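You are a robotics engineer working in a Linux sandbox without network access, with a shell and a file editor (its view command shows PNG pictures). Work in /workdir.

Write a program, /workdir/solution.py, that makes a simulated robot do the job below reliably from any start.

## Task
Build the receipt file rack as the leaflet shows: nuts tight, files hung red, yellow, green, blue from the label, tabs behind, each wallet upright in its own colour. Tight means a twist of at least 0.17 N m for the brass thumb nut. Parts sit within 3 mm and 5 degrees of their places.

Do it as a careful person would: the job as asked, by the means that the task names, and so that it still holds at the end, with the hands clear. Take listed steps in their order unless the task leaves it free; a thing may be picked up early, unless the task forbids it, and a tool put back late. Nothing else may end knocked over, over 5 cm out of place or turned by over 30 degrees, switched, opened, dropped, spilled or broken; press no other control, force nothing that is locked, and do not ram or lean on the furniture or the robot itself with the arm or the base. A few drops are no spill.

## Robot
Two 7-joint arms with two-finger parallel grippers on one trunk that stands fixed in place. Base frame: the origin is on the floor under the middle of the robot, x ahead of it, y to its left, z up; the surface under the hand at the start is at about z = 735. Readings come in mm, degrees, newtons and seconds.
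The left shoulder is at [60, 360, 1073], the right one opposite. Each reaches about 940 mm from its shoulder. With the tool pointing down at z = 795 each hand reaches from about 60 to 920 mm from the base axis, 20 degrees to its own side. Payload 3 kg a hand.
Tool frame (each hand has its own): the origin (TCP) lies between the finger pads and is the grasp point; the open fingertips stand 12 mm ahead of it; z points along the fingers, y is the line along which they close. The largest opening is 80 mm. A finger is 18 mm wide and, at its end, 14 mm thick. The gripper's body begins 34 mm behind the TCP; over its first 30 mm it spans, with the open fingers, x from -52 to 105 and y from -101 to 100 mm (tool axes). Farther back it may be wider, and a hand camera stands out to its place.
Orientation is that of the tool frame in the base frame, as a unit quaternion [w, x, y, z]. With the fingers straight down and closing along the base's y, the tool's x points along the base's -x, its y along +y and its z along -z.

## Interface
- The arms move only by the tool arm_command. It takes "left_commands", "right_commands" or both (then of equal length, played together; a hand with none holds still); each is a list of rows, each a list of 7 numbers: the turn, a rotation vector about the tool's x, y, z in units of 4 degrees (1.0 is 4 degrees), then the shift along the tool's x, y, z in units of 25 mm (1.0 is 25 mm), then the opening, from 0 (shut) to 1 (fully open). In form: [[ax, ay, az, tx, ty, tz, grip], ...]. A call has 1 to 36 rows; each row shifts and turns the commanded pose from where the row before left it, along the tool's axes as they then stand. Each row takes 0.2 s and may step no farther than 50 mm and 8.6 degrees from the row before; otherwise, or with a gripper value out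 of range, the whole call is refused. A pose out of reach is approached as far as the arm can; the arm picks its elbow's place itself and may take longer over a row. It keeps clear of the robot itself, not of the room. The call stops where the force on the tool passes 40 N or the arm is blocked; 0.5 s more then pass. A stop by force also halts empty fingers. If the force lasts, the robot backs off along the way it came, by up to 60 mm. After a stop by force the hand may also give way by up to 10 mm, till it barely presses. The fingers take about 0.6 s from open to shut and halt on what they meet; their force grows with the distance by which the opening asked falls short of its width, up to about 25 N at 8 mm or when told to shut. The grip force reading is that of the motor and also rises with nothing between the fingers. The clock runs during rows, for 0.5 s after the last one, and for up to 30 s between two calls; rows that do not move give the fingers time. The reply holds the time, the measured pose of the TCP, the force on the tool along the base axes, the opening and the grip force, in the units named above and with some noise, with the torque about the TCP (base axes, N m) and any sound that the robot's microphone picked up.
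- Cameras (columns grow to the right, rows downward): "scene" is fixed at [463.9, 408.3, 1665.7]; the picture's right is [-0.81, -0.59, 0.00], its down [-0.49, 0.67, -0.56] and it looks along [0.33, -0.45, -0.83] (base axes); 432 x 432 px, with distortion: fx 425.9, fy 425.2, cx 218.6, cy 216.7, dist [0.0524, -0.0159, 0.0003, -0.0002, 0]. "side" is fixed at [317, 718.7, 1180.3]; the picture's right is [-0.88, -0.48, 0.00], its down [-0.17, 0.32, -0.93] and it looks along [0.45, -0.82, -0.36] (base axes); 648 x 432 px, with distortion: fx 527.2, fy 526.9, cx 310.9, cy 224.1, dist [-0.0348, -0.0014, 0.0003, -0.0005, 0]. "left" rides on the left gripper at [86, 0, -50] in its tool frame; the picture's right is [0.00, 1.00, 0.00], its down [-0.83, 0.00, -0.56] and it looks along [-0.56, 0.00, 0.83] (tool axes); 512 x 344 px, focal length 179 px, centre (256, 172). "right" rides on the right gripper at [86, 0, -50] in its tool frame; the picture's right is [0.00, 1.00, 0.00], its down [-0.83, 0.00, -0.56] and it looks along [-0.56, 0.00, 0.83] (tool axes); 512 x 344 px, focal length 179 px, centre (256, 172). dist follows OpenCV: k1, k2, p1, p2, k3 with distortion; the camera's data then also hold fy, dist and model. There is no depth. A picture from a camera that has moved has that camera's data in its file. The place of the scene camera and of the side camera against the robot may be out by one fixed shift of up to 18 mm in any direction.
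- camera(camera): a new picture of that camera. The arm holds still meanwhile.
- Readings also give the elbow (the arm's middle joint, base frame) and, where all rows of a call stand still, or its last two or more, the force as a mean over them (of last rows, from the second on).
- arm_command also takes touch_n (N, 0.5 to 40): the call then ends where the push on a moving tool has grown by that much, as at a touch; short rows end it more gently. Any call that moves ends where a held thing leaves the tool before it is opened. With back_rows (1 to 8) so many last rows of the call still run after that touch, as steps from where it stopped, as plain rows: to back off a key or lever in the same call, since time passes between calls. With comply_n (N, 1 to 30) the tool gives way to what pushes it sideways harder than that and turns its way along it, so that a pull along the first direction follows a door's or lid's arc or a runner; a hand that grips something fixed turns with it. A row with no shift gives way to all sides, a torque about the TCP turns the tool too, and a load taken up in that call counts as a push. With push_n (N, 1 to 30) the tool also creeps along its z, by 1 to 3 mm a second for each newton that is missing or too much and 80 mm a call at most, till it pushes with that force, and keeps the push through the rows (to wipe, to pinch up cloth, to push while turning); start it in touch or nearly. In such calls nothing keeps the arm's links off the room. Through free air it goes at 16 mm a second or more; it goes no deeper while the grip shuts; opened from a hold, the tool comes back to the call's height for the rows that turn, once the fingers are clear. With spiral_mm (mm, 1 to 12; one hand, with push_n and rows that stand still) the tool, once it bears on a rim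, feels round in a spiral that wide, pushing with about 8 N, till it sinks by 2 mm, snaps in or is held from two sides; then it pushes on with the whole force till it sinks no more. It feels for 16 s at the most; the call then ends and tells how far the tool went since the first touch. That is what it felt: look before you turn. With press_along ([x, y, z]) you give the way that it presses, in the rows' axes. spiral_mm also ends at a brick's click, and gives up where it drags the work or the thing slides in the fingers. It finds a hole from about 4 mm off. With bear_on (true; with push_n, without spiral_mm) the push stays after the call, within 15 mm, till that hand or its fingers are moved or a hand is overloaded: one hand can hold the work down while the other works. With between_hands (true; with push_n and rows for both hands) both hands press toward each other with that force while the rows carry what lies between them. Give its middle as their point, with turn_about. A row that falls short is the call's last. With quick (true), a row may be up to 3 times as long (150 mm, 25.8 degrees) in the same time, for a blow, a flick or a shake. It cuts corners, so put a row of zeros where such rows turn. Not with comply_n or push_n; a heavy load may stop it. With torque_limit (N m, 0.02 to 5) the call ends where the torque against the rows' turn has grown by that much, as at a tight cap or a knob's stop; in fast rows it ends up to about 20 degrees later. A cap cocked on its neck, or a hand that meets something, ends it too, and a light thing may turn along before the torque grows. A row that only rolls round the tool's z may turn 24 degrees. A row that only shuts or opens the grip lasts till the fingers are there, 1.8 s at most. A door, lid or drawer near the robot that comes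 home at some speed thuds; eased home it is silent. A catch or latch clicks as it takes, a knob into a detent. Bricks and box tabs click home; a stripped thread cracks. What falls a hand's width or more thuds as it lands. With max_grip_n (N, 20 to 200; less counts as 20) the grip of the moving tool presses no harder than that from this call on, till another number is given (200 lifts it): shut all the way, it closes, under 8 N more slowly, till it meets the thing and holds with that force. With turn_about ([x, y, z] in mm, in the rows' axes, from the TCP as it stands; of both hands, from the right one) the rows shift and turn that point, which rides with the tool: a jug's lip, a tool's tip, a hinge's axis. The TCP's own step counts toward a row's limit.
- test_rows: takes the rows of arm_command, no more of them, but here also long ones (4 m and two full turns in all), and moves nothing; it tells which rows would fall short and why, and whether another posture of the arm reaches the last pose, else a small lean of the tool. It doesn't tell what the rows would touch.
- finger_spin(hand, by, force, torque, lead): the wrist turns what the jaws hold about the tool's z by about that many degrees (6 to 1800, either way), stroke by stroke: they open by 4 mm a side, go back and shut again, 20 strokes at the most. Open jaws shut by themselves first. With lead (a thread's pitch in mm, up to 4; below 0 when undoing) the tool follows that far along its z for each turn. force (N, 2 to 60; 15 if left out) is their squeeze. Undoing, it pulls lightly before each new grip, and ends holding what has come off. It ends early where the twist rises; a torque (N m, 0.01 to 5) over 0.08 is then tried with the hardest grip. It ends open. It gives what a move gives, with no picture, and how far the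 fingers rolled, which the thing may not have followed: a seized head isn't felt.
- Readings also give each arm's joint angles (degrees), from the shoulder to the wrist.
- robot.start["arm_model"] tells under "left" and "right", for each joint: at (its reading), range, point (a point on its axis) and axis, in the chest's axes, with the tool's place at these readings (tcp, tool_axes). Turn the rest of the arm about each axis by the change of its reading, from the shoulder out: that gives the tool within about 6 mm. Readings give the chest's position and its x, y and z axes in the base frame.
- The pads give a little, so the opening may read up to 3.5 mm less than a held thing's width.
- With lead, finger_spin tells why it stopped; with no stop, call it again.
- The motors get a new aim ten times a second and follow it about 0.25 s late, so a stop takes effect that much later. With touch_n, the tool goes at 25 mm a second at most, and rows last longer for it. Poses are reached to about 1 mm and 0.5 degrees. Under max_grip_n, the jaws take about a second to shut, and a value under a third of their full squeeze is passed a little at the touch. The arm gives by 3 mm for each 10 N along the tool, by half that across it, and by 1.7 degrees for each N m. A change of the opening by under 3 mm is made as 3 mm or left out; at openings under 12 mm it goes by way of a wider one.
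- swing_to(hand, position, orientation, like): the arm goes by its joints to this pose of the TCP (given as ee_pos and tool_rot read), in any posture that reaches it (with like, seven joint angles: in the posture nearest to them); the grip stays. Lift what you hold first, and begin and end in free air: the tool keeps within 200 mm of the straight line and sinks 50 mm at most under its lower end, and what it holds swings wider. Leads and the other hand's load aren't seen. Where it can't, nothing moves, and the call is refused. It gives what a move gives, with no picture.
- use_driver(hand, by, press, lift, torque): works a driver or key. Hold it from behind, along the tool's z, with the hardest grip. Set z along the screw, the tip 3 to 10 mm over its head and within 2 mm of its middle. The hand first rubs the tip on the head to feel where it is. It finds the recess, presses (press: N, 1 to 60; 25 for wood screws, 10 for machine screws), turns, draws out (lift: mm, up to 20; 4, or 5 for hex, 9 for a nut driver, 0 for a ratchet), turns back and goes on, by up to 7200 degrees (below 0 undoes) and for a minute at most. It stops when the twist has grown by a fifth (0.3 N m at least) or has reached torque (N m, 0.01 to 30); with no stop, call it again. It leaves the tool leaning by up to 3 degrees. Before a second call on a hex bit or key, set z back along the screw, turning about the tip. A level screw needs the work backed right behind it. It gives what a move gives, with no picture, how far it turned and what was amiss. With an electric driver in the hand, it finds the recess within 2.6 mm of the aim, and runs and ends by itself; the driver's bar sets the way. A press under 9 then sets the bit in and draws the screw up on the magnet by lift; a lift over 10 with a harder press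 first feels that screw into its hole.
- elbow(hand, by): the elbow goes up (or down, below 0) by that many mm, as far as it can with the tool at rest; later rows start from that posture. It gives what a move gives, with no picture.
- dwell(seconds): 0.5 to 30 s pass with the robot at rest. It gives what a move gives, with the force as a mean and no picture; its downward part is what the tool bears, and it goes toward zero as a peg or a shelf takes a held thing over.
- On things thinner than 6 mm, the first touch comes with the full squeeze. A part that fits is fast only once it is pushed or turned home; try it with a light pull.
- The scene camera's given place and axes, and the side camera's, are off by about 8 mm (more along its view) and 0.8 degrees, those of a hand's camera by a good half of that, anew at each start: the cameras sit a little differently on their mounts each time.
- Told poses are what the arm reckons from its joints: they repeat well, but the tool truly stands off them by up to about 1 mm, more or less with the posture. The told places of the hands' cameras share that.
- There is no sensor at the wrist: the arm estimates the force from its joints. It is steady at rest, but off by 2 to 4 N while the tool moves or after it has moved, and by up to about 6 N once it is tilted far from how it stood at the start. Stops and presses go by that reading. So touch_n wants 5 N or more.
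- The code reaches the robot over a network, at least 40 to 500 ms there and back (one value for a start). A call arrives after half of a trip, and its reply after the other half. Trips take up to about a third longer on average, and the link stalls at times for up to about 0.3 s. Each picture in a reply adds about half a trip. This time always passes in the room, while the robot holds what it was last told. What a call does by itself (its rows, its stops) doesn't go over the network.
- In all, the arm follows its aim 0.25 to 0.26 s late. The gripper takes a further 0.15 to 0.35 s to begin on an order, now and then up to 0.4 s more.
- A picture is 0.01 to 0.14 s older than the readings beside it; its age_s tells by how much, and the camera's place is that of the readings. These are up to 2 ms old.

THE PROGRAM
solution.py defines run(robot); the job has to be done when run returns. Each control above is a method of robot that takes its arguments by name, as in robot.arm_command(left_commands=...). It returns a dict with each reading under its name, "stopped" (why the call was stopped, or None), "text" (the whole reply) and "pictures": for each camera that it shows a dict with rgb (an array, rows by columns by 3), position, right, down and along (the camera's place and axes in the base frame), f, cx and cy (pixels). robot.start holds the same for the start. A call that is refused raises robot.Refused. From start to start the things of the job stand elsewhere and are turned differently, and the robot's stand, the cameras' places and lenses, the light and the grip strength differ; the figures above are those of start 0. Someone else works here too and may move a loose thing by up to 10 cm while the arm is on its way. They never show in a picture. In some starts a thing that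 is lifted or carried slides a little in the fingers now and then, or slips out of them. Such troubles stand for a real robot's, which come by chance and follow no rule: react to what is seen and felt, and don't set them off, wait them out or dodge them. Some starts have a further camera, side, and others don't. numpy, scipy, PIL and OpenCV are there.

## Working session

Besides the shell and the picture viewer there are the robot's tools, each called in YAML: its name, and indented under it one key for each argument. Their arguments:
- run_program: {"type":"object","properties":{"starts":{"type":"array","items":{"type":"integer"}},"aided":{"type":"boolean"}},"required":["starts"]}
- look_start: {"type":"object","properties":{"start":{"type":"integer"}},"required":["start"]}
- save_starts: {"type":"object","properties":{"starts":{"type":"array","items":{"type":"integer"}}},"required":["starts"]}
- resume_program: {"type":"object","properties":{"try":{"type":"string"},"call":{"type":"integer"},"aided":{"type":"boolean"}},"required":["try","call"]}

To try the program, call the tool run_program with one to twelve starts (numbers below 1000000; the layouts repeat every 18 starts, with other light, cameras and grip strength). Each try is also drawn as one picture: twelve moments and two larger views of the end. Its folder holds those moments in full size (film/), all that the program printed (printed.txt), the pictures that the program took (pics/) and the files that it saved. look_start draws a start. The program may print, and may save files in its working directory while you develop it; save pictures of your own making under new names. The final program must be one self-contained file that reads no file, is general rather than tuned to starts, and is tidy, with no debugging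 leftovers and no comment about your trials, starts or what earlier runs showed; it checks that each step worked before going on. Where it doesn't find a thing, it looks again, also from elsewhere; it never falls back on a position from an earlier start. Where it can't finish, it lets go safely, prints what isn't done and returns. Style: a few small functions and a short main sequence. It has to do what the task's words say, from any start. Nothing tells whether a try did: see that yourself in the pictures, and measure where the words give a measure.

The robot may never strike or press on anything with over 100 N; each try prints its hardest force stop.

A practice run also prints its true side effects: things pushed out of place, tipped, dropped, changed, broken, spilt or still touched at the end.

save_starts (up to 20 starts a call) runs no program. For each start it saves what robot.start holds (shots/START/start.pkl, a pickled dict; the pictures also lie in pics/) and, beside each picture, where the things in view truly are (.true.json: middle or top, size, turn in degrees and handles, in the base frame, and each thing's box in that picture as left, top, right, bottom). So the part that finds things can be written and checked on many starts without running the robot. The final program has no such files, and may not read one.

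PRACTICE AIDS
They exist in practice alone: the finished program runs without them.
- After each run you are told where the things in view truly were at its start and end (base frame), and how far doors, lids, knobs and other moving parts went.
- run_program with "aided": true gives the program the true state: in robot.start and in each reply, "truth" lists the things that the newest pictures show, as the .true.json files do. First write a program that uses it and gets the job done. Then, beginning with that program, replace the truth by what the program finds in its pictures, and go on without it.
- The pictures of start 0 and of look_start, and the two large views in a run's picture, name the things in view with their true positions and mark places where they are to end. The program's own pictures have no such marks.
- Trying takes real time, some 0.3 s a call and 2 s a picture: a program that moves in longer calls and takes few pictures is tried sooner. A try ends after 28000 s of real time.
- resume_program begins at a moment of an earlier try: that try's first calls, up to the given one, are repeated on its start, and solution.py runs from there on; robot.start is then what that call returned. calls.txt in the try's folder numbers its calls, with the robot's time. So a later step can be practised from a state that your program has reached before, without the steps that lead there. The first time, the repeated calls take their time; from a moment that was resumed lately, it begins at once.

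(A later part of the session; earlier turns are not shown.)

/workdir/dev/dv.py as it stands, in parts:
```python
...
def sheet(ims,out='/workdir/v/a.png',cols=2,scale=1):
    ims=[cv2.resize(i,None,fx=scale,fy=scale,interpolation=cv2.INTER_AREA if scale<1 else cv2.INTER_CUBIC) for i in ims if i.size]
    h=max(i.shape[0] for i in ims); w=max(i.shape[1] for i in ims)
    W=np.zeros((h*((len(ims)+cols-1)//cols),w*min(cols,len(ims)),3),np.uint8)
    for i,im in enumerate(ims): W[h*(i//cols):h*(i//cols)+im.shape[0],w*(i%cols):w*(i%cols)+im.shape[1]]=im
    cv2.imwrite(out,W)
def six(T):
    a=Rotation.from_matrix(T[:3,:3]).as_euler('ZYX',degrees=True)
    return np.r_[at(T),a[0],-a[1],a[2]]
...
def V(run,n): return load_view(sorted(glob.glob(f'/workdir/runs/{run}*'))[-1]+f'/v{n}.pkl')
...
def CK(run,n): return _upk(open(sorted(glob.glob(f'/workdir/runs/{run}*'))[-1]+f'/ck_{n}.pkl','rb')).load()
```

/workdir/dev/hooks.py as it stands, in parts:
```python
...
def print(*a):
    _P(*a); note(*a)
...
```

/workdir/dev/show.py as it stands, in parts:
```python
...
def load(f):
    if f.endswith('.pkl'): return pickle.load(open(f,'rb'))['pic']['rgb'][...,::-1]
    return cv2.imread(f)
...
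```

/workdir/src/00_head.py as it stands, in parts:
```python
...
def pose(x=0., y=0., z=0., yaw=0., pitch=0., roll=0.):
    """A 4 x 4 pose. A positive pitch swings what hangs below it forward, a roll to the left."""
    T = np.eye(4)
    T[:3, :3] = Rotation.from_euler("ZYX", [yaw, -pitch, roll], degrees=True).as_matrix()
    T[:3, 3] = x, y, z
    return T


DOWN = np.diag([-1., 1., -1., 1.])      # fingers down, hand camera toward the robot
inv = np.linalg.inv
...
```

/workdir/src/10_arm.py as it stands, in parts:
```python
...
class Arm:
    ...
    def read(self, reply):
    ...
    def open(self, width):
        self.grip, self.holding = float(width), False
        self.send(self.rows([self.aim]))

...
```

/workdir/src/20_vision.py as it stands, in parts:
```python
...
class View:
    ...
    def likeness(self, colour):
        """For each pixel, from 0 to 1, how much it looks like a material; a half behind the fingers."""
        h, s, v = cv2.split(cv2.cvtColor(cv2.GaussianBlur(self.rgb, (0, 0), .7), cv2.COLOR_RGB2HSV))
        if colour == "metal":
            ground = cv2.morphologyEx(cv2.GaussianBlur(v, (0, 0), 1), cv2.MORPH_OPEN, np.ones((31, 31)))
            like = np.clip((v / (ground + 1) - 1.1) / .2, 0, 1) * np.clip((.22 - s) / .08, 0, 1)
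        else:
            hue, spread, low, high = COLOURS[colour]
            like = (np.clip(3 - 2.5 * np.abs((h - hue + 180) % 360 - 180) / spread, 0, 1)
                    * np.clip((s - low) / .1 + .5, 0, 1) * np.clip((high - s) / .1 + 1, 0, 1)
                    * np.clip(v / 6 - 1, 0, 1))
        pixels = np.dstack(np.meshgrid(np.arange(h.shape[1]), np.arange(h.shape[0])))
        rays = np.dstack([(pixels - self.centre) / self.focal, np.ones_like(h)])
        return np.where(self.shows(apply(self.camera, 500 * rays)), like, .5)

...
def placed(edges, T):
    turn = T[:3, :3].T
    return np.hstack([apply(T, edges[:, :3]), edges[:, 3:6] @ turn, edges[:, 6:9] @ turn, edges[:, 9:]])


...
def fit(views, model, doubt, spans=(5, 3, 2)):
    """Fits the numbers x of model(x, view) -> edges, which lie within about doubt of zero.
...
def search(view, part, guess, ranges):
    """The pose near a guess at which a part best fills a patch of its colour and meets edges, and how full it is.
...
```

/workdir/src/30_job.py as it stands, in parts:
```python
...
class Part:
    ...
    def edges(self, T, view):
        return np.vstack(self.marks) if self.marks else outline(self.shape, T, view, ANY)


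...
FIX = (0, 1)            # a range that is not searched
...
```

```bash
cd /workdir && cat src/30_job.py src/40_weight.py src/50_posts.py
```

```text
# ---------------------------------------------------------------- the kit

class Part:
    """A kind of part. Its origin is the middle of its top; the fingers close along its y.

    It is known in pictures by its colour and outline, or by the given edges. Its play is how far
    it is looked for in the fingers: along its x, along its z and in pitch.
    """

    def __init__(self, name, colour, shape, *marks, play=(10, 10, 12)):
        self.name, self.colour, self.shape, self.marks, self.play = name, colour, shape, marks, play
        self.thickness = np.ptp(shape[..., 1])

    def edges(self, T, view):
        return np.vstack(self.marks) if self.marks else outline(self.shape, T, view, ANY)


MAT = 744.              # height of the mat on which the kit lies
FIX = (0, 1)            # a range that is not searched

# Places on the base, from the middle of its top; its label is toward -x.
SOCKETS = FAR_LEFT, NEAR_LEFT, FAR_RIGHT, NEAR_RIGHT = [vec(i * 82, j * 106, 0) for j in (1, -1) for i in (1, -1)]
POCKET = vec(30, 0, 0)
BASE_EDGES = np.vstack([np.delete(rectangle((0, 0, 0), 100, 125, WARM, 12, .05), np.s_[12:24], 0),
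                        *(rectangle(socket, 6.2, 6.2, (DARK - WARM) / 2, 3, .25) for socket in SOCKETS),
                        rectangle(POCKET, 25.7, 65.7, DARK, 8), rectangle((-84, 0, 0), 10.4, 40.4, PAPER)])

BASE = Part("base", "wood", box(200, 250, 22))
WEIGHT = Part("weight", "granite", box(130, 50, 30))
POST = Part("post", "metal", box(12, 12, 152),
            *(line((-6, y, 0), (-6, y, -140), (0, -y / 6, 0), ANY, 20, .01) for y in (-6, 6)),
            *(line((-6, y * 4, 0), (-6, y * 5, 0), -Z, ANY, 2) for y in (-1, 1)),
            line((-6, -4, -152), (-6, 4, -152), Z, COOL, 4))
RAIL = Part("rail", "metal", box(188, 14, 6), rectangle((0, 0, 0), 94, 7, ANY, 8),
            *(circle((x, 0, 0), 3.6, DARK) for x in (-82, 82)))


class Job:
    """The two arms and what is known of the rack."""

    def __init__(self, robot):
        self.robot, self.left, self.right = robot, Arm(robot, "left"), Arm(robot, "right")
        self.base, self.kit, self.fitted = None, None, []

    def use(self, arm):
        """Clears the middle for one arm."""
        park(self.left if arm is self.right else self.right)
        return arm


# ---------------------------------------------------------------- finding and handling parts

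def park(arm):
    home = hand(480, arm.side * 350, 1040)
    if np.linalg.norm(at(arm.aim) - at(home)) > 5:
        arm.move(raised(arm.aim, 1000), home)


def reachable(arm, choices, tool=lambda T: T):
    """The first choice that the arm reaches with ease, or else the last."""
    return next((choice for choice in choices if arm.slack(tool(choice)) > 5), choices[-1])


def locate(view, part, guess, ranges):
    """The pose of a part that stands on a level surface near a guess, or None."""
    T, full = search(view, part, guess, ranges)
    edges = part.edges(T, view)
    x, share = fit([view], lambda x, _: placed(edges, T @ pose(x[0], x[1], 0, x[2])), (3, 3, 3), (3, 2, 1.5))
    T = T @ pose(x[0], x[1], 0, x[2])
    note("locate", part.name, view.call, six(T)[:4], full, share)  #dev
    return T if full > .6 and share > .4 else None


def seek(arm, part, guess, ranges, stand):
    """Looks for a part from a stand and, if need be, from beside it."""
    for aside in ((0, 0, 0), (-30, 50, 30), (-30, -50, 30)):
        arm.move(moved(stand, aside))
        T = locate(arm.look(), part, guess, ranges)
        if T is not None:
            return T
    raise Trouble(f"the {part.name} is not in sight")


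def grasp(arm, part, T, grip, rise=20., thickness=None):
    """Comes down on a part with the hand at grip in the part's frame, and takes hold."""
    arm.move(moved(T @ grip, (0, 0, rise)), within=1.5)
    if arm.feel(T @ grip, 6, 5):
        raise Trouble(f"the fingers came down on the {part.name}")
    arm.shut(thickness or part.thickness)
    arm.part, arm.load = part, inv(grip)


def holding_at(arm, T):
    """The tool pose that puts the held part at T."""
    return T @ inv(arm.load)


def sight(arm):
    """Measures how the held part sits in the fingers."""
    view, part = arm.look(), arm.part
    along, down, pitch = part.play
    T, full = arm.tool @ arm.load, 0
    if part.colour != "metal":
        T, full = search(view, part, T, [(along, 1), FIX, (down, 1), FIX, (pitch, 1)])
    edges = part.edges(T, view)
    x, share = fit([view], lambda x, _: placed(edges, T @ pose(*x)), (along / 5, 1, down / 3, .3, pitch / 4, 1),
                   (10, 6, 3, 2) if part.colour == "metal" else (3, 2, 2))
    T = T @ pose(*x)
    note("sight", part.name, view.call, six(inv(arm.tool @ arm.load) @ T), full, share)  #dev
    if share < .4:
        raise Trouble(f"the {part.name} cannot be made out in the fingers")
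    arm.load = inv(arm.tool) @ T
    view.blocks.append((part.shape, T))
    return view


def probe(arm, point, pitch=15.):
    """Lowers the shut fingertips on a point and tells by how much the surface lies higher."""
    touch = hand(*point + (0, 0, 12 * np.cos(np.radians(pitch)) + 9 * np.sin(np.radians(pitch))), 0, pitch)
    arm.grip = 0.
    arm.move(raised(touch, arm.aim[2, 3]), moved(touch, (0, 0, 14)), within=1.5)
    if not arm.feel(moved(touch, (0, 0, -4))):
        raise Trouble("a part is not where it was seen")
    return arm.tool[2, 3] - touch[2, 3]


def drag(arm, top, by, force):
    """Slides a flat part toward the robot under the shut fingertips."""
    probe(arm, top, 25)
    arm.press(arm.aim, force)
    arm.press(moved(arm.aim, (-by, 0, 0)), force)
    arm.glide(moved(arm.aim, (0, 0, 10)), moved(arm.aim, (0, 0, 120)))


# ---------------------------------------------------------------- the base

def calibrate(job, arm):
    """Finds the base and, from several views of it, how the hand camera sits on its mount."""
    arm.grip = 80.
    job.use(arm).move(raised(arm.aim, 1000), hand(580, arm.side * 20, 1060))
    arm.white = arm.look().grey(vec(650, 0, MAT) + grid((70, 4), (500, 4), FIX))
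    base = job.base
    if base is None:
        base = seek(arm, BASE, pose(780, 0, MAT + 22), [(150, 10), (200, 10), FIX, (30, 6), FIX], arm.aim)
    views = []
    for x, y, z, yaw, pitch in ((-120, 50, 200, 0, 0), (-80, 90, 200, -90, 0), (-130, 30, 210, 45, 0),
                                (-60, 20, 200, 0, 35), (-90, 20, 95, 0, 10)):
        arm.move(hand(*at(base) + (x, arm.side * y, z), arm.side * yaw, pitch))
        views.append(arm.look())

    def model(x, view):
        view.remount(x[:6])
        return placed(BASE_EDGES, moved(base @ pose(*x[6:10]), x[10:].reshape(-1, 3)[views.index(view)]))

    x, share = fit(views, model, (5, 5, 5, .5, .5, .5, 20, 20, .7, 5) + 15 * (.3,), (12, 8, 5, 3, 2, 2))
    note("calibrate", x[:10], share)  #dev
    if share < .6:
        job.base = None
        raise Trouble("the pictures of the base do not agree")
    seen = base @ pose(*x[6:10])
    if job.base is None or np.linalg.norm(x[6:8]) > 4:
        job.base = job.kit = moved(seen, (0, 0, -x[8]))
    arm.mount, arm.bias = x[:6], at(seen) - at(job.base)
    arm.aim = moved(arm.aim, -arm.bias)


def find_base(job, view, doubt=10.):
    """Corrects the base's pose from a view."""
    view.blocks += [(part.shape, job.base @ T) for part, T in job.fitted]
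    x, share = fit([view], lambda x, _: placed(BASE_EDGES, job.base @ pose(*x)),
                   (doubt, doubt, .05, doubt / 2), (min(8, 2 * doubt), 4, 3, 2, 2))
    note("base", view.call, six(job.base @ pose(*x))[:4], share)  #dev
    if share < .5:
        raise Trouble("the base is not where it was")
    job.base = job.base @ pose(*x)


def draw_base(job):
    """Pulls the base up to the rests of the rails, which brings its rear within reach."""
    arm = job.use(job.left if job.base[1, 3] > 0 else job.right)
    arm.grip = 80.
    inside = job.base @ hand(*POCKET + (-6, 0, 5), 0, 18)
    arm.move(moved(inside, (-60, 0, 100)), moved(inside, (0, 0, 20)))
    if arm.feel(inside):
        raise Trouble("the fingers missed the pocket")
    arm.feel(moved(inside, (-43, 0, 0)), 20)
    job.base = moved(job.base, (min(0, arm.tool[0, 3] - inside[0, 3] + 12.5), 0, 0))
    arm.move(moved(arm.aim, (4, 0, 0)), moved(arm.aim, (4, 0, 30)), job.base @ hand(-70, 0, 110, 0, 10))
    find_base(job, arm.look())


# ---------------------------------------------------------------- weight

WEIGHT_GRIP = hand(-8, 0, -2, 0, 22)
HAND = np.array([(x, y, -37) for x in (-26, 26) for y in (-101, 101)] + [(-52, 0, -34), (105, 0, -45)])


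def take_weight(job, arm):
    """Picks the weight up, after sliding it out from before the wallets where they hinder the hand."""
    clear = job.kit[0, 3] - 89
    T, wide = job.kit @ pose(-150, -330, 8), [(130, 6), (220, 6), FIX, (90, 9), FIX]
    arm.grip = 80.
    T = seek(arm, WEIGHT, T, wide, hand(560, T[1, 3], 1000))
    for _ in range(4):
        T = T if abs(yaw_of(T) + 15) < 90 else T @ pose(yaw=180)
        excess = apply(T @ WEIGHT_GRIP, HAND)[:, 0].max() - clear
        if excess > 3:
            arm.move(hand(*at(T) + (-20, 0, 130), 0, 15))
        else:
            arm.move(moved(T @ WEIGHT_GRIP, (0, 0, 160)), moved(T @ WEIGHT_GRIP, (0, 0, 90)))
        seen = seek(arm, WEIGHT, T, [(110, 5), (110, 5), FIX, (90, 9), FIX], arm.aim)
        if np.linalg.norm(at(seen) - at(T)) > 12 or abs(yaw_of(inv(T) @ seen)) > 8:
            arm.move(raised(arm.aim, 930))
        elif excess > 3:
            drag(arm, at(seen), excess + 4, 18)
            seen, arm.grip = moved(seen, (-excess, 0, 0)), 80.
        else:
            return grasp(arm, WEIGHT, seen, WEIGHT_GRIP)
        T = seen
    raise Trouble("the weight cannot be got at")


def lower_weight(job, arm):
    """Dips one corner of the held weight into the pocket, nests it there, and levels the rest."""
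    def corner(x, y, z, pitch, tip):
        return holding_at(arm, job.base @ pose(*POCKET + (x - 25.7, y - 65.7, z), 0, pitch)
                          @ pose(0, 0, 0, 90, tip) @ pose(65, -25, 30))

    arm.move(corner(3, 4, 20, 8, 3), corner(3, 4, 7, 8, 3), step=25)
    sight(arm)
    arm.move(corner(3, 4, 5, 8, 3), within=1.5)
    if arm.feel(corner(3, 4, -4, 8, 3)):
        return
    arm.glide(corner(3, -1, -4, 8, 3), corner(3, -.5, -4, 8, 0), corner(-.7, -.5, -4, 8, 0), step=2, turn=1)
    pitch = reachable(arm, (2, 3, 4, 5, 6, 7, 8), lambda pitch: corner(0, 0, -11, pitch, 0))
    arm.feel(corner(-.3, 0, -10.5, pitch, 0), 8, 1)
    arm.open(64)


def set_weight(job):
    arm = job.use(job.right)
    arm.move(job.base @ hand(-70, 0, 130, 0, 10))
    find_base(job, arm.look())
    arm.move(hand(560, job.base[1, 3] - 100, 1000))
    take_weight(job, arm)
    seat = job.base @ pose(*POCKET + (0, 0, 14), 90)
    lane = job.kit @ pose(-205, -40, 70)
    arm.glide(raised(arm.aim, lane[2, 3] - 15), step=15)
    arm.glide(shifted_to(arm.aim, lane[0, 3], arm.aim[1, 3]), shifted_to(arm.aim, *at(lane)[:2]),
              shifted_to(holding_at(arm, moved(seat, (0, 0, 40))), lane[0, 3], lane[1, 3] + 60), step=25)
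    for _ in range(3):
        lower_weight(job, arm)
        if arm.holding:
            continue
        arm.move(moved(arm.aim, (0, 0, 40)))
        arm.move(moved(seat @ hand(0, 0, 50, -90, 20), (-15, 0, 0)))
        high = probe(arm, at(seat) - (5, 0, 0), 20)
        note("weight high", high)  #dev
        arm.glide(moved(arm.aim, (0, 0, 40)))
        if abs(high) < 2.5:
            return job.fitted.append((WEIGHT, inv(job.base) @ seat))
        arm.grip = 80.
        lodged = moved(seat, (-3, 0, 8)) @ pose(roll=-12)
        arm.move(moved(lodged @ WEIGHT_GRIP, (0, 0, 40)))
        grasp(arm, WEIGHT, lodged, WEIGHT_GRIP)
        arm.glide(moved(arm.aim, (0, 0, 25)), step=5)
    raise Trouble("the weight does not go into its pocket")


# ---------------------------------------------------------------- posts

POST_GRIP = hand(0, 0, -11, 0, 28)
POST_TOP = 136.         # of a fitted post's square part, above the base


def take_post(arm, T):
    """Takes the post that stands about at T with its lowest part hidden, and lifts it clear."""
    arm.grip = 40.
    arm.move(raised(arm.aim, 950), raised(moved(T @ POST_GRIP, (-35, 0, 0)), 950))
    arm.move(moved(T @ POST_GRIP, (-35, 0, 10)))
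    view = arm.look()
    edges = POST.edges(T, view)[:-4]
    x, share = fit([view], lambda x, _: placed(edges, T @ pose(x[0], x[1], 0, 0, x[2], x[3])),
                   (1.5, 4, .4, .4), (6, 4, 3, 2))
    note("post", view.call, x, share)  #dev
    if share < .5:
        raise Trouble("no post stands where one was expected")
    T = T @ pose(x[0], x[1])
    arm.move(T @ POST_GRIP, within=1.2)
    arm.shut(POST.thickness)
    arm.part, arm.load = POST, inv(POST_GRIP)
    arm.glide(moved(arm.aim, (0, 0, 18)), step=5)
    arm.glide(raised(arm.aim, 930))


def plant_post(job, arm, socket):
    def above(height):
        return holding_at(arm, job.base @ pose(*socket + (0, 0, 152 + height)))

    arm.move(above(24), above(8))
    for _ in range(3):
        find_base(job, sight(arm), 2)
        arm.move(above(3), within=1)
        if arm.feel(above(-14), 5, 2):
            arm.press(arm.aim, 10, spiral_mm=3)
        arm.press(arm.aim, 15)
        rest = arm.tool[2, 3] - above(-16)[2, 3]
        note("post rest", rest)  #dev
        if abs(rest) < 2.5:
            arm.open(34)
            arm.glide(moved(arm.aim, (-10, 0, 55)))
            return
        arm.move(above(8))
    raise Trouble("a post does not go into its socket")


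def set_post(job, index, socket):
    """The far left socket is out of the right arm's reach, so its post goes by way of the near one."""
    arm = job.use(job.right)
    take_post(arm, job.kit @ pose(55 * index - 80, -182, POST_TOP - 6))
    plant_post(job, arm, NEAR_LEFT if socket is FAR_LEFT else socket)
    if socket is FAR_LEFT:
        arm = job.use(job.left)
        take_post(arm, job.base @ pose(*NEAR_LEFT + (0, 0, POST_TOP)))
        plant_post(job, arm, socket)
    job.fitted.append((POST, pose(*socket + (0, 0, POST_TOP))))
```

```bash
cd /workdir && cat src/55_rails.py src/60_nuts.py src/70_files.py src/90_main.py
```

```text
# ---------------------------------------------------------------- rails

RAIL_GRIP = hand(0, 0, 0)
RAIL_TOP = POST_TOP + 6


def take_rail(job, arm, back):
    """Takes the rail that lies so far back on the rests, after sliding it away from the base if need be."""
    T, clear = job.kit @ pose(back - 190, 0, -8, -90 * arm.side), job.base[0, 3] - 132
    arm.grip = 30.
    arm.move(raised(arm.aim, 980), raised(T @ RAIL_GRIP, 980))
    for _ in range(3):
        T = seek(arm, RAIL, T, [(30, 3), (21, 3), FIX, (12, 3), FIX], T @ hand(0, 0, 110))
        if T[0, 3] < clear + 6:
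            grasp(arm, RAIL, T, RAIL_GRIP)
            arm.glide(moved(arm.aim, (0, 0, 12)), step=6)
            return arm.glide(moved(arm.aim, (0, 0, 190)), step=30)
        arm.move(hand(*at(T) + (-50, 0, 210), -90 * arm.side), hand(*at(T) + (-40, 0, 210), 0, 25),
                 hand(*at(T) + (-40, 0, 60), 0, 25))
        drag(arm, at(T), T[0, 3] - clear, 6)
        T, arm.grip = shifted_to(T, clear, T[1, 3]), 30.
        arm.move(raised(arm.aim, 980), raised(T @ RAIL_GRIP, 980))
    raise Trouble("a rail cannot be got at")


def lay_rail(job, arm):
    seat = pose(0, 106 * arm.side, RAIL_TOP)

    def above(height):
        return holding_at(arm, job.base @ moved(seat, (0, 0, height)))

    arm.move(above(50), above(19))
    for _ in range(3):
        find_base(job, sight(arm), 2)
        arm.move(above(16), within=1)
        if arm.feel(above(1), 5, 2):
            arm.press(arm.aim, 10, spiral_mm=2)
        arm.press(arm.aim, 10)
        rest = arm.tool[2, 3] - above(0)[2, 3]
        note("rail rest", rest)  #dev
        if abs(rest) < 2:
            arm.open(30)
            arm.glide(moved(arm.aim, (0, 0, 40)))
            return job.fitted.append((RAIL, seat))
        arm.move(above(19))
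    raise Trouble("a rail does not go over its studs")


def set_rail(job, arm, back):
    take_rail(job, job.use(arm), back)
    lay_rail(job, arm)


# ---------------------------------------------------------------- nuts

NUT = Part("nut", "brass", prism(circle(0, 11, ANY, 24)[:, :2], 10.5),      # as seen from its -x
           circle(0, 11, ANY, 24), circle(-10.5 * Z, 11, ANY, 24)[[7, 8, 9, 14, 15, 16]],
           circle(-14 * Z, 6.5, ANY, 16)[5:11], *(line((-1, y, 0), (-1, y, -10), -Y * y, ANY, 4) for y in (-11, 11)),
           play=(.4, 8, .9))
NUT_SEAT = RAIL_TOP + 14        # top of a tight nut
THREAD = 6.2                    # length of the thread that a nut runs down, at 1 mm a turn
LEAN = 25.                      # pitch of the hand with which the far nuts are within reach


def nut_grip(yaw=0., pitch=LEAN):
    return hand(0, 0, 2.5, yaw, pitch)


def take_nut(arm, T, ranges):
    arm.grip = 36.
    arm.move(raised(arm.aim, 960), hand(590, T[1, 3], 960))
    T = seek(arm, NUT, T, ranges, hand(590, T[1, 3], 930))
    T = seek(arm, NUT, T, [(10, 2), (10, 2), FIX, FIX, FIX], moved(T @ nut_grip(), (0, 0, 60)))
    grasp(arm, NUT, pose(*at(T)), nut_grip())


def fetch_nut(job, arm):
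    """The nuts lie on the left. For the right arm, the left one puts a nut down between the rests."""
    take_nut(job.use(job.left), job.kit @ pose(-170, 290, -8), [(40, 4), (130, 4), FIX, FIX, FIX])
    if arm is job.right:
        T = job.kit @ pose(-170, 0, -8)
        job.left.glide(moved(job.left.aim, (0, 0, 25)), holding_at(job.left, moved(T, (0, 0, 25))),
                       holding_at(job.left, moved(T, (0, 0, 10))), step=25)
        job.left.feel(holding_at(job.left, moved(T, (0, 0, -3))))
        job.left.open(36)
        take_nut(job.use(arm), T, [(20, 4), (20, 4), FIX, FIX, FIX])
    arm.glide(raised(arm.aim, 960), step=30)


def wrench(job, arm, socket, height, share, pitch):
    """The hand on a nut at that height, at a share from 1 to -1 of the widest stroke that it reaches."""
    point = apply(job.base, socket + (0, 0, height))
    heading = np.degrees(np.arctan2(*(point - arm.shoulder)[1::-1]))
    swing = reachable(arm, range(60 if pitch else 90, 19, -2), lambda swing: pose(*point) @ nut_grip(heading + swing, pitch))
    return pose(*point) @ nut_grip(heading + share * swing, pitch)


def stroke(arm, end, back):
    """Grips, turns to the end pose, lets go and turns back; all about the upright through the nut."""
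    rows, turn = [], 8.5 if end[2, 2] > -.99 else 20
    for grip, target in ((0., arm.aim), (0., end), (0., end), (32., end), (32., back)):
        arm.grip = grip
        rows += arm.rows([target], turn=turn)
    arm.holding = False
    if arm.send(rows):
        raise Trouble("the hand met something while it turned a nut")


def nut_height(job, arm, socket, height):
    """Measures how high a nut stands on its stud."""
    view = arm.look()
    T, full = search(view, NUT, pose(*apply(job.base, socket + (0, 0, height)), yaw_of(arm.tool)),
                     [FIX, (2, 1), (6, 1), FIX, FIX])
    edges = NUT.edges(T, view)
    x, share = fit([view], lambda x, _: placed(edges, T @ pose(*x)), (.08, 1, 1), (3, 2, 1.5))
    note("nut", view.call, at(inv(job.base) @ T @ pose(*x)) - socket, full, share)  #dev
    if full < .6 or share < .4:
        raise Trouble("the nut is not on its stud")
    return at(inv(job.base) @ T @ pose(*x))[2]


def twist(arm):
    """Turns the nut on in small steps, and measures the most that it holds against the fingers."""
    arm.shut(NUT.thickness)
    arm.holding, readings = False, []
    for _ in range(8):
        arm.glide(about(at(arm.aim), -5 * Z) @ arm.aim)
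        readings.append(arm.torque @ arm.tool[:3, 2])
    arm.open(32)
    note("twist", vec(*readings), arm.torque @ arm.tool[:3, 2])  #dev
    return (arm.torque @ arm.tool[:3, 2] - min(readings)) / -arm.tool[2, 2]


def start_nut(job, arm, socket):
    """Sets the held nut on its stud and gives it a first turn."""
    def hold(height, share):
        return moved(wrench(job, arm, socket, NUT_SEAT + THREAD + height, share, LEAN), (0, 0, slid))

    slid = 0
    arm.move(hold(35, 0), hold(14, 0))
    find_base(job, sight(arm), 2)
    slid = at(inv(arm.load) @ inv(nut_grip()))[2]
    arm.move(hold(5, .8), within=1)
    arm.feel(hold(-4, .8), 5, 2)
    note("nut on", at(inv(job.base) @ arm.tool @ arm.load) - socket, slid)  #dev
    stroke(arm, hold(-.5, -1), hold(0, 0))


def tighten(job, arm, socket):
    """Runs a nut down its stud, till it sits on the rail and holds the twist."""
    height, pitch = NUT_SEAT + THREAD, LEAN if socket[0] > 0 else 0

    def hold(share):
        return wrench(job, arm, socket, height, share, pitch)

    for _ in range(12):
        arm.move(wrench(job, arm, socket, height, 0, LEAN))
        height = max(NUT_SEAT, nut_height(job, arm, socket, height))
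        arm.move(hold(1), within=1.5)
        if height < NUT_SEAT + .7:
            for _ in range(2):
                stroke(arm, hold(-1), hold(1))
            if twist(arm) > .24:
                return arm.move(moved(arm.aim, (0, 0, 30)), hand(*at(arm.aim) + (-60, 0, 60), 0, 15))
        for _ in range(7):
            if height > NUT_SEAT + .2:
                height -= (yaw_of(hold(1)) - yaw_of(hold(-1))) / 360
                stroke(arm, hold(-1), hold(1))
    raise Trouble("a nut does not become tight")


def set_nut(job, socket):
    arm = job.left if socket[1] > 0 else job.right
    fetch_nut(job, arm)
    start_nut(job, arm, socket)
    tighten(job, arm, socket)


# ---------------------------------------------------------------- files

PLACES = {"blue": 51., "green": 17., "yellow": -17., "red": -51.}       # of the files along the rails
FILES = {colour: Part(colour + " file", colour, box(184, 30, 125)) for colour in PLACES}
FILE_TOP = RAIL_TOP + 7         # of a hung file's walls


def hung(x):
    return pose(x, 0, FILE_TOP, -90)


def take_file(job, arm, part):
    """Pinches the file's front wall, or its rear wall where the hand would meet the rack."""
    arm.grip = 13.
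    T = job.kit @ pose(-5, 300, 103)
    arm.move(raised(arm.aim, 1000), T @ hand(-95, 0, 130, 0, 10))
    T = seek(arm, part, T, [(100, 5), (200, 5), FIX, (20, 5), FIX], arm.aim)
    grip = hand(-15, -14 if T[1, 3] - job.base[1, 3] > 238 else 14, -3, 0, 10)
    T = seek(arm, part, T, [(8, 2), (8, 2), FIX, (4, 2), FIX], moved(T @ grip, (-25, 0, 60)))
    grasp(arm, part, T, grip, 22, 2)
    arm.glide(moved(arm.aim, (0, 0, 15)), step=8)
    arm.glide(moved(arm.aim, (0, 0, 188)), step=25)


def hang_file(job, arm, x):
    def above(height):
        return holding_at(arm, job.base @ moved(hung(x), (0, 0, height)))

    arm.move(above(157), step=25, turn=6)
    sight(arm)
    arm.move(above(152), within=1.5)
    if arm.feel(above(15), 5, 5):
        raise Trouble("a file does not go in between the rails")
    sight(arm)
    arm.move(above(10), within=1)
    arm.feel(above(-1.5), 5, 2)
    note("hang", six(inv(job.base) @ arm.tool @ arm.load))  #dev
    arm.open(10)
    arm.move(moved(arm.aim, (0, 0, 45)))


def see_file(job, arm, part, x):
    """The pose, on the base, of the file that hangs near x."""
    arm.move(raised(arm.aim, 975), job.base @ hand(x - 20, 0, FILE_TOP + 65, 0, 33))
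    view = arm.look()
    T, full = search(view, part, job.base @ hung(x), [(4, 2), (16, 2), FIX, (4, 2), FIX])
    edges = part.edges(T, view)
    error, share = fit([view], lambda x, _: placed(edges, T @ pose(*x)), (2, 2, .05, 2, 1, .3), (3, 2, 1.5))
    note("file", view.call, six(inv(job.base) @ T @ pose(*error)), full, share)  #dev
    if full < .6 or share < .4:
        raise Trouble(f"the {part.name} does not hang on the rails")
    return inv(job.base) @ T @ pose(*error)


def push_file(job, arm, start, end):
    """Slides a hung file back along the rails with the tips of the open fingers."""
    def touching(x):
        return job.base @ hand(x - 28.8, 0, FILE_TOP - 1, 0, 30)

    arm.grip = 80.
    arm.move(moved(touching(start - 10), (0, 0, 50)), touching(start - 10), within=1.5)
    arm.feel(touching(end), 8, 4)
    arm.glide(touching(end - 12))


def set_file(job, colour):
    arm, part, place = job.use(job.left), FILES[colour], PLACES[colour]
    arm.move(raised(arm.aim, 1000), job.base @ hand(-90, 0, 230, 0, 15))
    find_base(job, arm.look())
    take_file(job, arm, part)
    x = min(place, -45)
    hang_file(job, arm, x)
    for _ in range(4):
        T = see_file(job, arm, part, x)
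        if T[0, 3] > place - 1:
            return job.fitted.append((part, T))
        push_file(job, arm, T[0, 3], place)
        x = place
    raise Trouble(f"the {part.name} does not slide to its place")


# ---------------------------------------------------------------- the job

def steps():
    return [("cal l", lambda job: calibrate(job, job.left)),
            ("cal r", lambda job: calibrate(job, job.right)),
            ("draw", draw_base),
            ("weight", set_weight),
            *((f"post {i + 1}", lambda job, i=i, socket=socket: set_post(job, i, socket))
              for i, socket in enumerate((FAR_LEFT, NEAR_LEFT, NEAR_RIGHT, FAR_RIGHT))),
            ("rail r", lambda job: set_rail(job, job.right, 0)),
            ("rail l", lambda job: set_rail(job, job.left, 47)),
            *((f"nut {i + 1}", lambda job, socket=socket: set_nut(job, socket))
              for i, socket in enumerate(SOCKETS)),
            *((f"{colour} file", lambda job, colour=colour: set_file(job, colour)) for colour in PLACES)]


def attempt(job, name, step):
    for _ in range(3):
        try:
            return step(job)
        except Dropped as trouble:
            print(f"{name}: {trouble}")
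    raise Trouble("too many drops")
```

```bash
cd /workdir && cat dev/dv.py dev/hooks.py dev/cfg.py dev/env.py dev/build.sh dev/log.sh dev/pics.py
```

```text
# dev helpers (appended after the src files)
import pickle, os, sys, glob
np.set_printoptions(precision=2,suppress=True,linewidth=200)
def load_view(f,mount=np.zeros(6)):
    d=pickle.load(open(f,'rb'))
    if 'view' in d:
        v=View.__new__(View); v.__dict__.update(d['view']); v.rgb=v.rgb.astype(np.float32); v.blocks=[]; return v
    T=np.eye(4); T[:3,:3]=d['R']; T[:3,3]=d['p']
    return View(d['pic'],mount,np.ones(3),T,80.)
def draw(v,E=None,s=3,box=None,gain=1.3,E2=None):
    im=cv2.resize(np.clip(v.rgb[...,::-1]*gain,0,255).astype(np.uint8),None,fx=s,fy=s,interpolation=cv2.INTER_CUBIC)
    for F,col in ((E,(0,255,255)),(E2,(255,0,255))):
        if F is None: continue
        u=v.project(F[:,:3]); ok=v.shows(F[:,:3])
        for p,o in zip(u,ok):
            if np.abs(p).max()<2000: cv2.circle(im,tuple(int(round(c*16)) for c in (p+.5)*s-.5),16,col if o else (0,0,255),-1,cv2.LINE_AA,4)
    if box is not None:
        u=v.project(E[:,:3])
        lo=(np.clip(u.min(0)-box,0,None).astype(int)*s).astype(int); hi=((u.max(0)+box).astype(int)*s).astype(int)
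        im=im[lo[1]:hi[1],lo[0]:hi[0]]
    return np.ascontiguousarray(im[::-1,::-1])
def sheet(ims,out='/workdir/v/a.png',cols=2,scale=1):
    ims=[cv2.resize(i,None,fx=scale,fy=scale,interpolation=cv2.INTER_AREA if scale<1 else cv2.INTER_CUBIC) for i in ims if i.size]
    h=max(i.shape[0] for i in ims); w=max(i.shape[1] for i in ims)
    W=np.zeros((h*((len(ims)+cols-1)//cols),w*min(cols,len(ims)),3),np.uint8)
    for i,im in enumerate(ims): W[h*(i//cols):h*(i//cols)+im.shape[0],w*(i%cols):w*(i%cols)+im.shape[1]]=im
    cv2.imwrite(out,W)
def six(T):
    a=Rotation.from_matrix(T[:3,:3]).as_euler('ZYX',degrees=True)
    return np.r_[at(T),a[0],-a[1],a[2]]
def note(*a): print(*[np.round(x,2) if isinstance(x,(float,np.floating,np.ndarray)) else x for x in a])
def V(run,n): return load_view(sorted(glob.glob(f'/workdir/runs/{run}*'))[-1]+f'/v{n}.pkl')
class _pk(pickle.Pickler):
    def persistent_id(s,o): return o.name if isinstance(o,Part) else None
class _upk(pickle.Unpickler):
    def persistent_load(s,n):
        L=[p for g in list(globals().values()) for p in (g.values() if isinstance(g,dict) else g if isinstance(g,list) else [g]) if isinstance(p,Part)]
        return [p for p in L if p.name==n][0]
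def CK(run,n): return _upk(open(sorted(glob.glob(f'/workdir/runs/{run}*'))[-1]+f'/ck_{n}.pkl','rb')).load()

# ---- dev hooks
import traceback, time as _time
RESUME=None; AT=None; FIRST=None; LAST=None; VERBOSE=False; STOPLEN=60
def experiment(job): pass
CALLS=[0]; _LOG=open('log.txt','w'); _P=print; _ELB=open('elbow.txt','w')
def note(*a):
    _P(f'[{CALLS[0]}]',*[np.round(x,2) if isinstance(x,(float,np.floating,np.ndarray)) else x for x in a],file=_LOG,flush=True)
def print(*a):
    _P(*a); note(*a)
class Counted:
    def __init__(s,r): s._r=r; s.start=r.start; s.Refused=r.Refused; s.last=r.start; s.truth={}
    def __getattr__(s,n):
        f=getattr(s._r,n)
        def g(**k):
            CALLS[0]+=1
            s.last=f(**k); return s.last
        return g
_send=Arm.send
def _logged(self,rows,**o):
    aim=self.aim
    try: return _send(self,rows,**o)
    finally:
        r=self.robot.last
        print_=_P; print_(CALLS[0],self.name[0],six(self.tool@DOWN).round(0),'elbow',np.round(r[self.name+'_elbow']),'j',np.round(r[self.name+'_joint angles']),file=_ELB,flush=True)
        if VERBOSE or o or r['stopped']:
            note(' ',self.name[0],len(rows),' '.join(f'{k}={v}' for k,v in o.items() if k!='press_along'),'at',at(self.tool),'err',at(self.tool)-at(aim),turn_of(self.tool@inv(aim)).round(1),'f',self.force,'t',self.torque,'w',self.width,(r['stopped'] or '').replace('the force on the tool changed by as much as was asked','TOUCH').replace('stopped in ','')[:STOPLEN])
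        extra=[l for l in r['text'].split('\n') if l.strip() and not l.startswith(('time_s','left_','right_','chest','left joints','right joints','stops so far')) and l[:40] not in (r['stopped'] or '')]
        if extra: note('   TEXT',' | '.join(extra)[:400])
Arm.send=_logged
_look=Arm.look
def _kept(self,*a,**k):
    v=_look(self,*a,**k); v.call=CALLS[0]
    d=dict(v.__dict__); d['rgb']=d['rgb'].astype(np.float16)
    pickle.dump(dict(view=d,truth=self.robot.last.get('truth')),open(f'v{CALLS[0]}.pkl','wb'))
    return v
Arm.look=_kept
def save(job,name):
    job.right.send(job.right.rows([job.right.aim]))
    st=dict(calls=CALLS[0],job={k:v for k,v in job.__dict__.items() if k not in('robot','left','right')},
            arms={h:{k:v for k,v in getattr(job,h).__dict__.items() if k!='robot'} for h in('left','right')})
    _pk(open(f'ck_{name}.pkl','wb')).dump(st); note('== checkpoint',name,'call',CALLS[0],'t',job.robot.last['time_s'])
def run(robot):
    robot=Counted(robot)
    if RESUME:
        st=_upk(open('/workdir/runs/'+RESUME+'.pkl','rb')).load(); CALLS[0]=st['calls']
        job=Job.__new__(Job); job.__dict__.update(st['job']); job.robot=robot
        for h in('left','right'):
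            a=Arm.__new__(Arm); a.__dict__.update(st['arms'][h]); a.robot=robot; setattr(job,h,a)
        if AT:
            CALLS[0]=AT
            for a in (job.left,job.right): a.read(robot.start); a.aim=a.tool; a.grip=a.width; a.holding=False
    else: job=Job(robot)
    try:
        S=steps(); names=[n for n,_ in S]
        if FIRST!='-':
            for i in range(names.index(FIRST) if FIRST else 0,names.index(LAST)+1 if LAST else len(S)):
                attempt(job,*S[i]); save(job,str(i))
        experiment(job)
    except Exception as e:
        note(traceback.format_exc()[-900:]); print('FAILED',repr(e))
    save(job,'end')
RESUME='028_start3/ck_13'; FIRST='-'
def experiment(job):
    A=job.use(job.left); A.grip=50.
    K=job.kit
    for p in (K@hand(-100,273,230,0,10), K@hand(-60,339,160,0,15),K@hand(-5,339,150,0,12),K@hand(-140,339,130,0,35),K@hand(-5,370,190,-60,20),K@hand(-5,240,200,60,20),K@hand(-60,470,160,-70,35)):
        A.move(raised(A.aim,960),raised(p,960),p); A.look()
    A.move(raised(A.aim,1000),job.base@hand(-40,0,230,0,15)); A.look()
import glob as _g
for _f in sorted(_g.glob('/workdir/src/*.py'))+['/workdir/dev/dv.py']:
    exec(compile(open(_f).read(),_f,'exec'))
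#!/bin/bash
cd /workdir
if [ "$1" = final ]; then cat src/*.py | grep -v '#dev$' | python3 -c "import sys; print(sys.stdin.read().rstrip())" > solution.py
else cat src/*.py dev/dv.py dev/hooks.py dev/cfg.py > solution.py; fi
python3 -m py_compile solution.py && wc -l solution.py
#!/bin/bash
cd /workdir; d=$(ls -d runs/* | tail -1); echo $d $(date +%H:%M); cut -c1-${2:-220} $d/log.txt | tail -${1:-60}
import sys
exec(open('/workdir/dev/env.py').read())
run=sorted(glob.glob('/workdir/runs/'+sys.argv[1]+'*'))[-1]
ims=[]
for n in sys.argv[2:]:
    im=draw(load_view(f'{run}/v{n}.pkl'),s=1,gain=1.4); cv2.putText(im,n,(4,16),0,.5,(0,255,255)); ims.append(im)
sheet(ims,cols=2 if len(ims) in(2,4) else 3,scale=1 if len(ims)>4 else 1.3 if len(ims)>1 else 2)
```

```bash
cd /workdir && python3 dev/pics.py 029 530 533 536 539 542 545 && ls runs/029* && ls start0/pics && ls shots | head -30
```

```text
calls.txt
ck_end.pkl
elbow.txt
film
film.png
log.txt
pics
printed.txt
solution.py
v530.pkl
v533.pkl
v536.pkl
v539.pkl
v542.pkl
v545.pkl
v548.pkl
v551.pkl
000_left.json
000_left.png
000_right.json
000_right.png
000_scene.json
000_scene.png
000_side.json
000_side.png
0
1
10
11
12
13
14
15
16
17
2
3
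4
5
6
7
8
9
```

View /workdir/v/a.png

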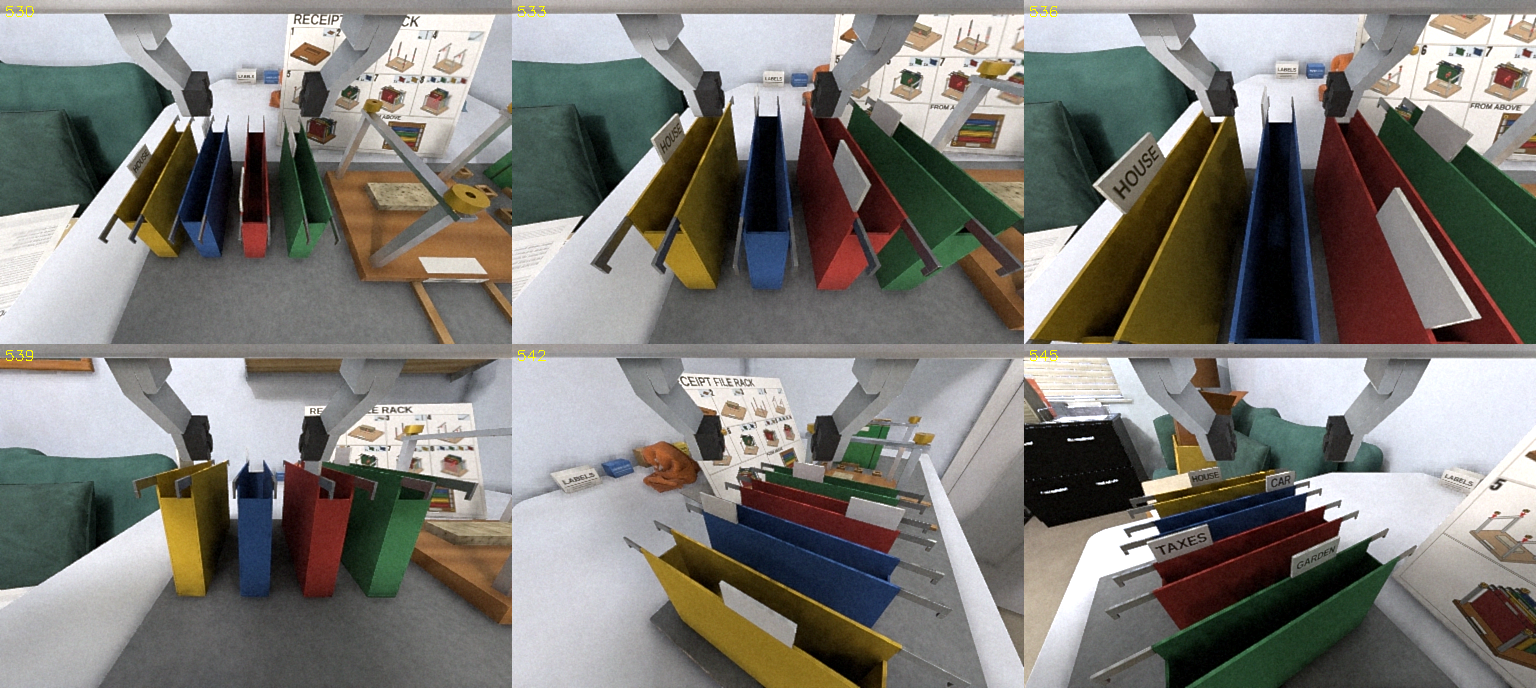

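```bash
cd /workdir && cat > dev/t.py <<'EOF'
exec(open('/workdir/dev/env.py').read())
ims=[]
for n in (530,533,539):
    v=V('029',n)
    L=np.dstack([v.likeness('blue')+v.likeness('yellow')*0,v.likeness('green')+v.likeness('yellow'),v.likeness('red')+v.likeness('yellow')])
    ims.append(np.ascontiguousarray((np.clip(L,0,1)*255).astype(np.uint8)[::-1,::-1]))
sheet(ims,cols=3)
EOF
python3 dev/t.py; cat runs/029*/log.txt | head -20; python3 - <<'EOF'
import json
d=json.load(open('/workdir/shots/3/pics/000_scene.true.json')) if False else None
import glob
print(glob.glob('/workdir/shots/3/*')+glob.glob('/workdir/shots/3/pics/*'))
EOF
```

```text
[552] == checkpoint end call 552 t 1177.6
['/workdir/shots/3/start.pkl', '/workdir/shots/3/pics', '/workdir/shots/3/pics/000_scene.png', '/workdir/shots/3/pics/000_left.json', '/workdir/shots/3/pics/000_left.png', '/workdir/shots/3/pics/000_side.true.json', '/workdir/shots/3/pics/000_scene.json', '/workdir/shots/3/pics/000_scene.true.json', '/workdir/shots/3/pics/000_right.true.json', '/workdir/shots/3/pics/000_right.png', '/workdir/shots/3/pics/000_left.true.json', '/workdir/shots/3/pics/000_side.json', '/workdir/shots/3/pics/000_right.json', '/workdir/shots/3/pics/000_side.png']
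```

View /workdir/v/a.png

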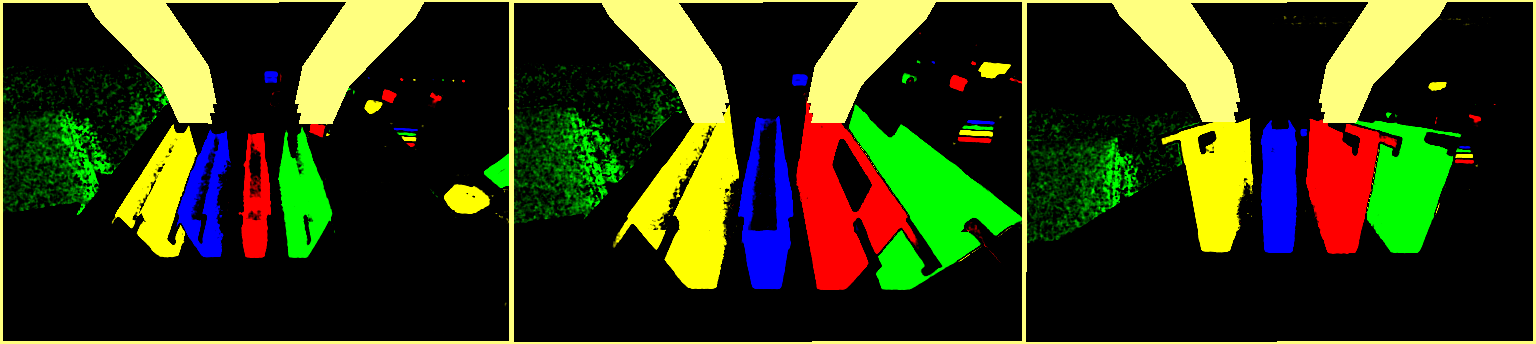

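```bash
cd /workdir && python3 - <<'EOF'
import re
p='src/20_vision.py'; s=open(p).read()
s=s.replace("""                    * np.clip(v / 6 - 1, 0, 1))
""","""                    * np.clip(v / 6 - 1, 0, 1))
            like = np.maximum(like, (v < 16) * cv2.dilate(cv2.blur(like, (3, 3)), np.ones((31, 31))))
""")
open(p,'w').write(s)
EOF
cat > dev/t.py <<'EOF'
exec(open('/workdir/dev/env.py').read())
import time
st=CK('028','13'); K=st['job']['kit']; print(six(K),six(st['job']['base']))
Y={'green':207,'red':273,'blue':339,'yellow':405}
note=lambda *a:None
for n in (530,533,536,539,542,545):
    v=V('029',n); print(n,six(v.tool@DOWN))
    for c,y in Y.items():
        t=time.time()
        T0=K@pose(-5,300,103); Tt=K@pose(-5,y,103)
        T,full=search(v,FILES[c],T0,[(100,5),(200,5),FIX,(20,5),FIX])
        E=FILES[c].edges(T,v)
        x,share=fit([v],lambda x,_:placed(E,T@pose(x[0],x[1],0,x[2])),(3,3,3),(3,2,1.5))
        print('  ',c,six(inv(Tt)@T)[[0,1,3]],round(full,2),six(inv(Tt)@T@pose(x[0],x[1],0,x[2]))[[0,1,3]],round(share,2),round(time.time()-t,2))
EOF
python3 dev/t.py
```

```text
[800.68  13.51 766.     0.1   -0.     0.  ] [772.86  12.59 765.91  -0.4   -0.     0.  ]
530 [699.8  286.8  995.77   0.03  10.1   -0.35]
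   green [ 0.   -0.75 -0.  ] 0.74 [ 1.21  0.16 -0.23] 0.63 0.11
   red [-32.5    0.75   2.5 ] 0.68 [-32.71   0.35   0.15] 0.57 0.09
   blue [ 1.5  -0.75 -2.5 ] 0.75 [0.59 0.94 0.1 ] 0.76 0.09
   yellow [-0.72 -7.   -5.  ] 0.63 [ 0.06 -7.35 -5.95] 0.53 0.09
533 [740.2  352.6  926.07  -0.1   15.06  -0.1 ]
   green [0.   0.5  1.25] 0.5 [0.33 2.23 1.78] 0.54 0.09
   red [ 0.   -0.5  -1.25] 0.85 [ 0.24  0.39 -0.19] 0.93 0.09
   blue [-0.8   0.58  0.  ] 0.81 [0.41 1.06 0.12] 0.74 0.09
   yellow [-1.14 -2.45 -0.  ] 0.79 [0.47 0.82 0.25] 0.65 0.09
536 [795.3  352.4  915.77   0.23  12.17  -0.02]
   green [ 68.75 -88.25  -1.25] 0.61 [ 68.49 -86.56  -0.16] 0.39 0.09
   red [ 1.47 -0.49  0.  ] 0.8 [ 0.06  0.71 -0.39] 0.86 0.09
   blue [ 7.28 -1.49 -2.5 ] 0.77 [7.3  0.83 0.14] 0.47 0.09
   yellow [ 6.25 -4.95 -2.5 ] 0.81 [ 6.52 -5.26 -4.59] 0.19 0.08
539 [660.3  352.6  896.07   0.04  34.8   -0.13]
   green [ -0.16 -21.32 -13.75] 0.57 [ -1.41 -20.16 -14.77] 0.32 0.09
   red [-1.25 -0.5  -1.25] 0.84 [ 0.86  0.1  -0.21] 0.7 0.08
   blue [1.67 2.7  1.25] 0.76 [0.6  1.39 0.41] 0.72 0.09
   yellow [3.75 1.25 1.25] 0.83 [1.82 0.99 0.15] 0.73 0.09
542 [794.2  383.7  955.97 -59.83  19.95   0.19]
   green [ 2.27  5.71 -1.25] 0.26 [ 3.    9.4  -0.26] 0.32 0.08
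   red [ -30.23 -121.54    0.  ] 0.48 [ -31.62 -118.04   -0.27] 0.43 0.08
   blue [-17.45 -42.64  -0.  ] 0.51 [-15.34 -39.71   0.46] 0.47 0.08
   yellow [-20.47  -8.43  10.  ] 0.65 [-20.44  -7.1    8.37] 0.35 0.08
545 [794.8  253.9  966.07  60.08  19.85  -0.18]
   green [-5.32 -1.66 -0.  ] 0.68 [-6.38 -0.2  -0.7 ] 0.59 0.09
   red [-19.46  40.77   5.  ] 0.37 [-20.12  38.49   0.29] 0.5 0.09
   blue [ 57.61 113.61  -0.  ] 0.47 [ 55.86 109.45   0.05] 0.5 0.09
   yellow [3.11 0.48 3.75] 0.32 [ 3.75 -2.09  1.31] 0.4 0.09
```

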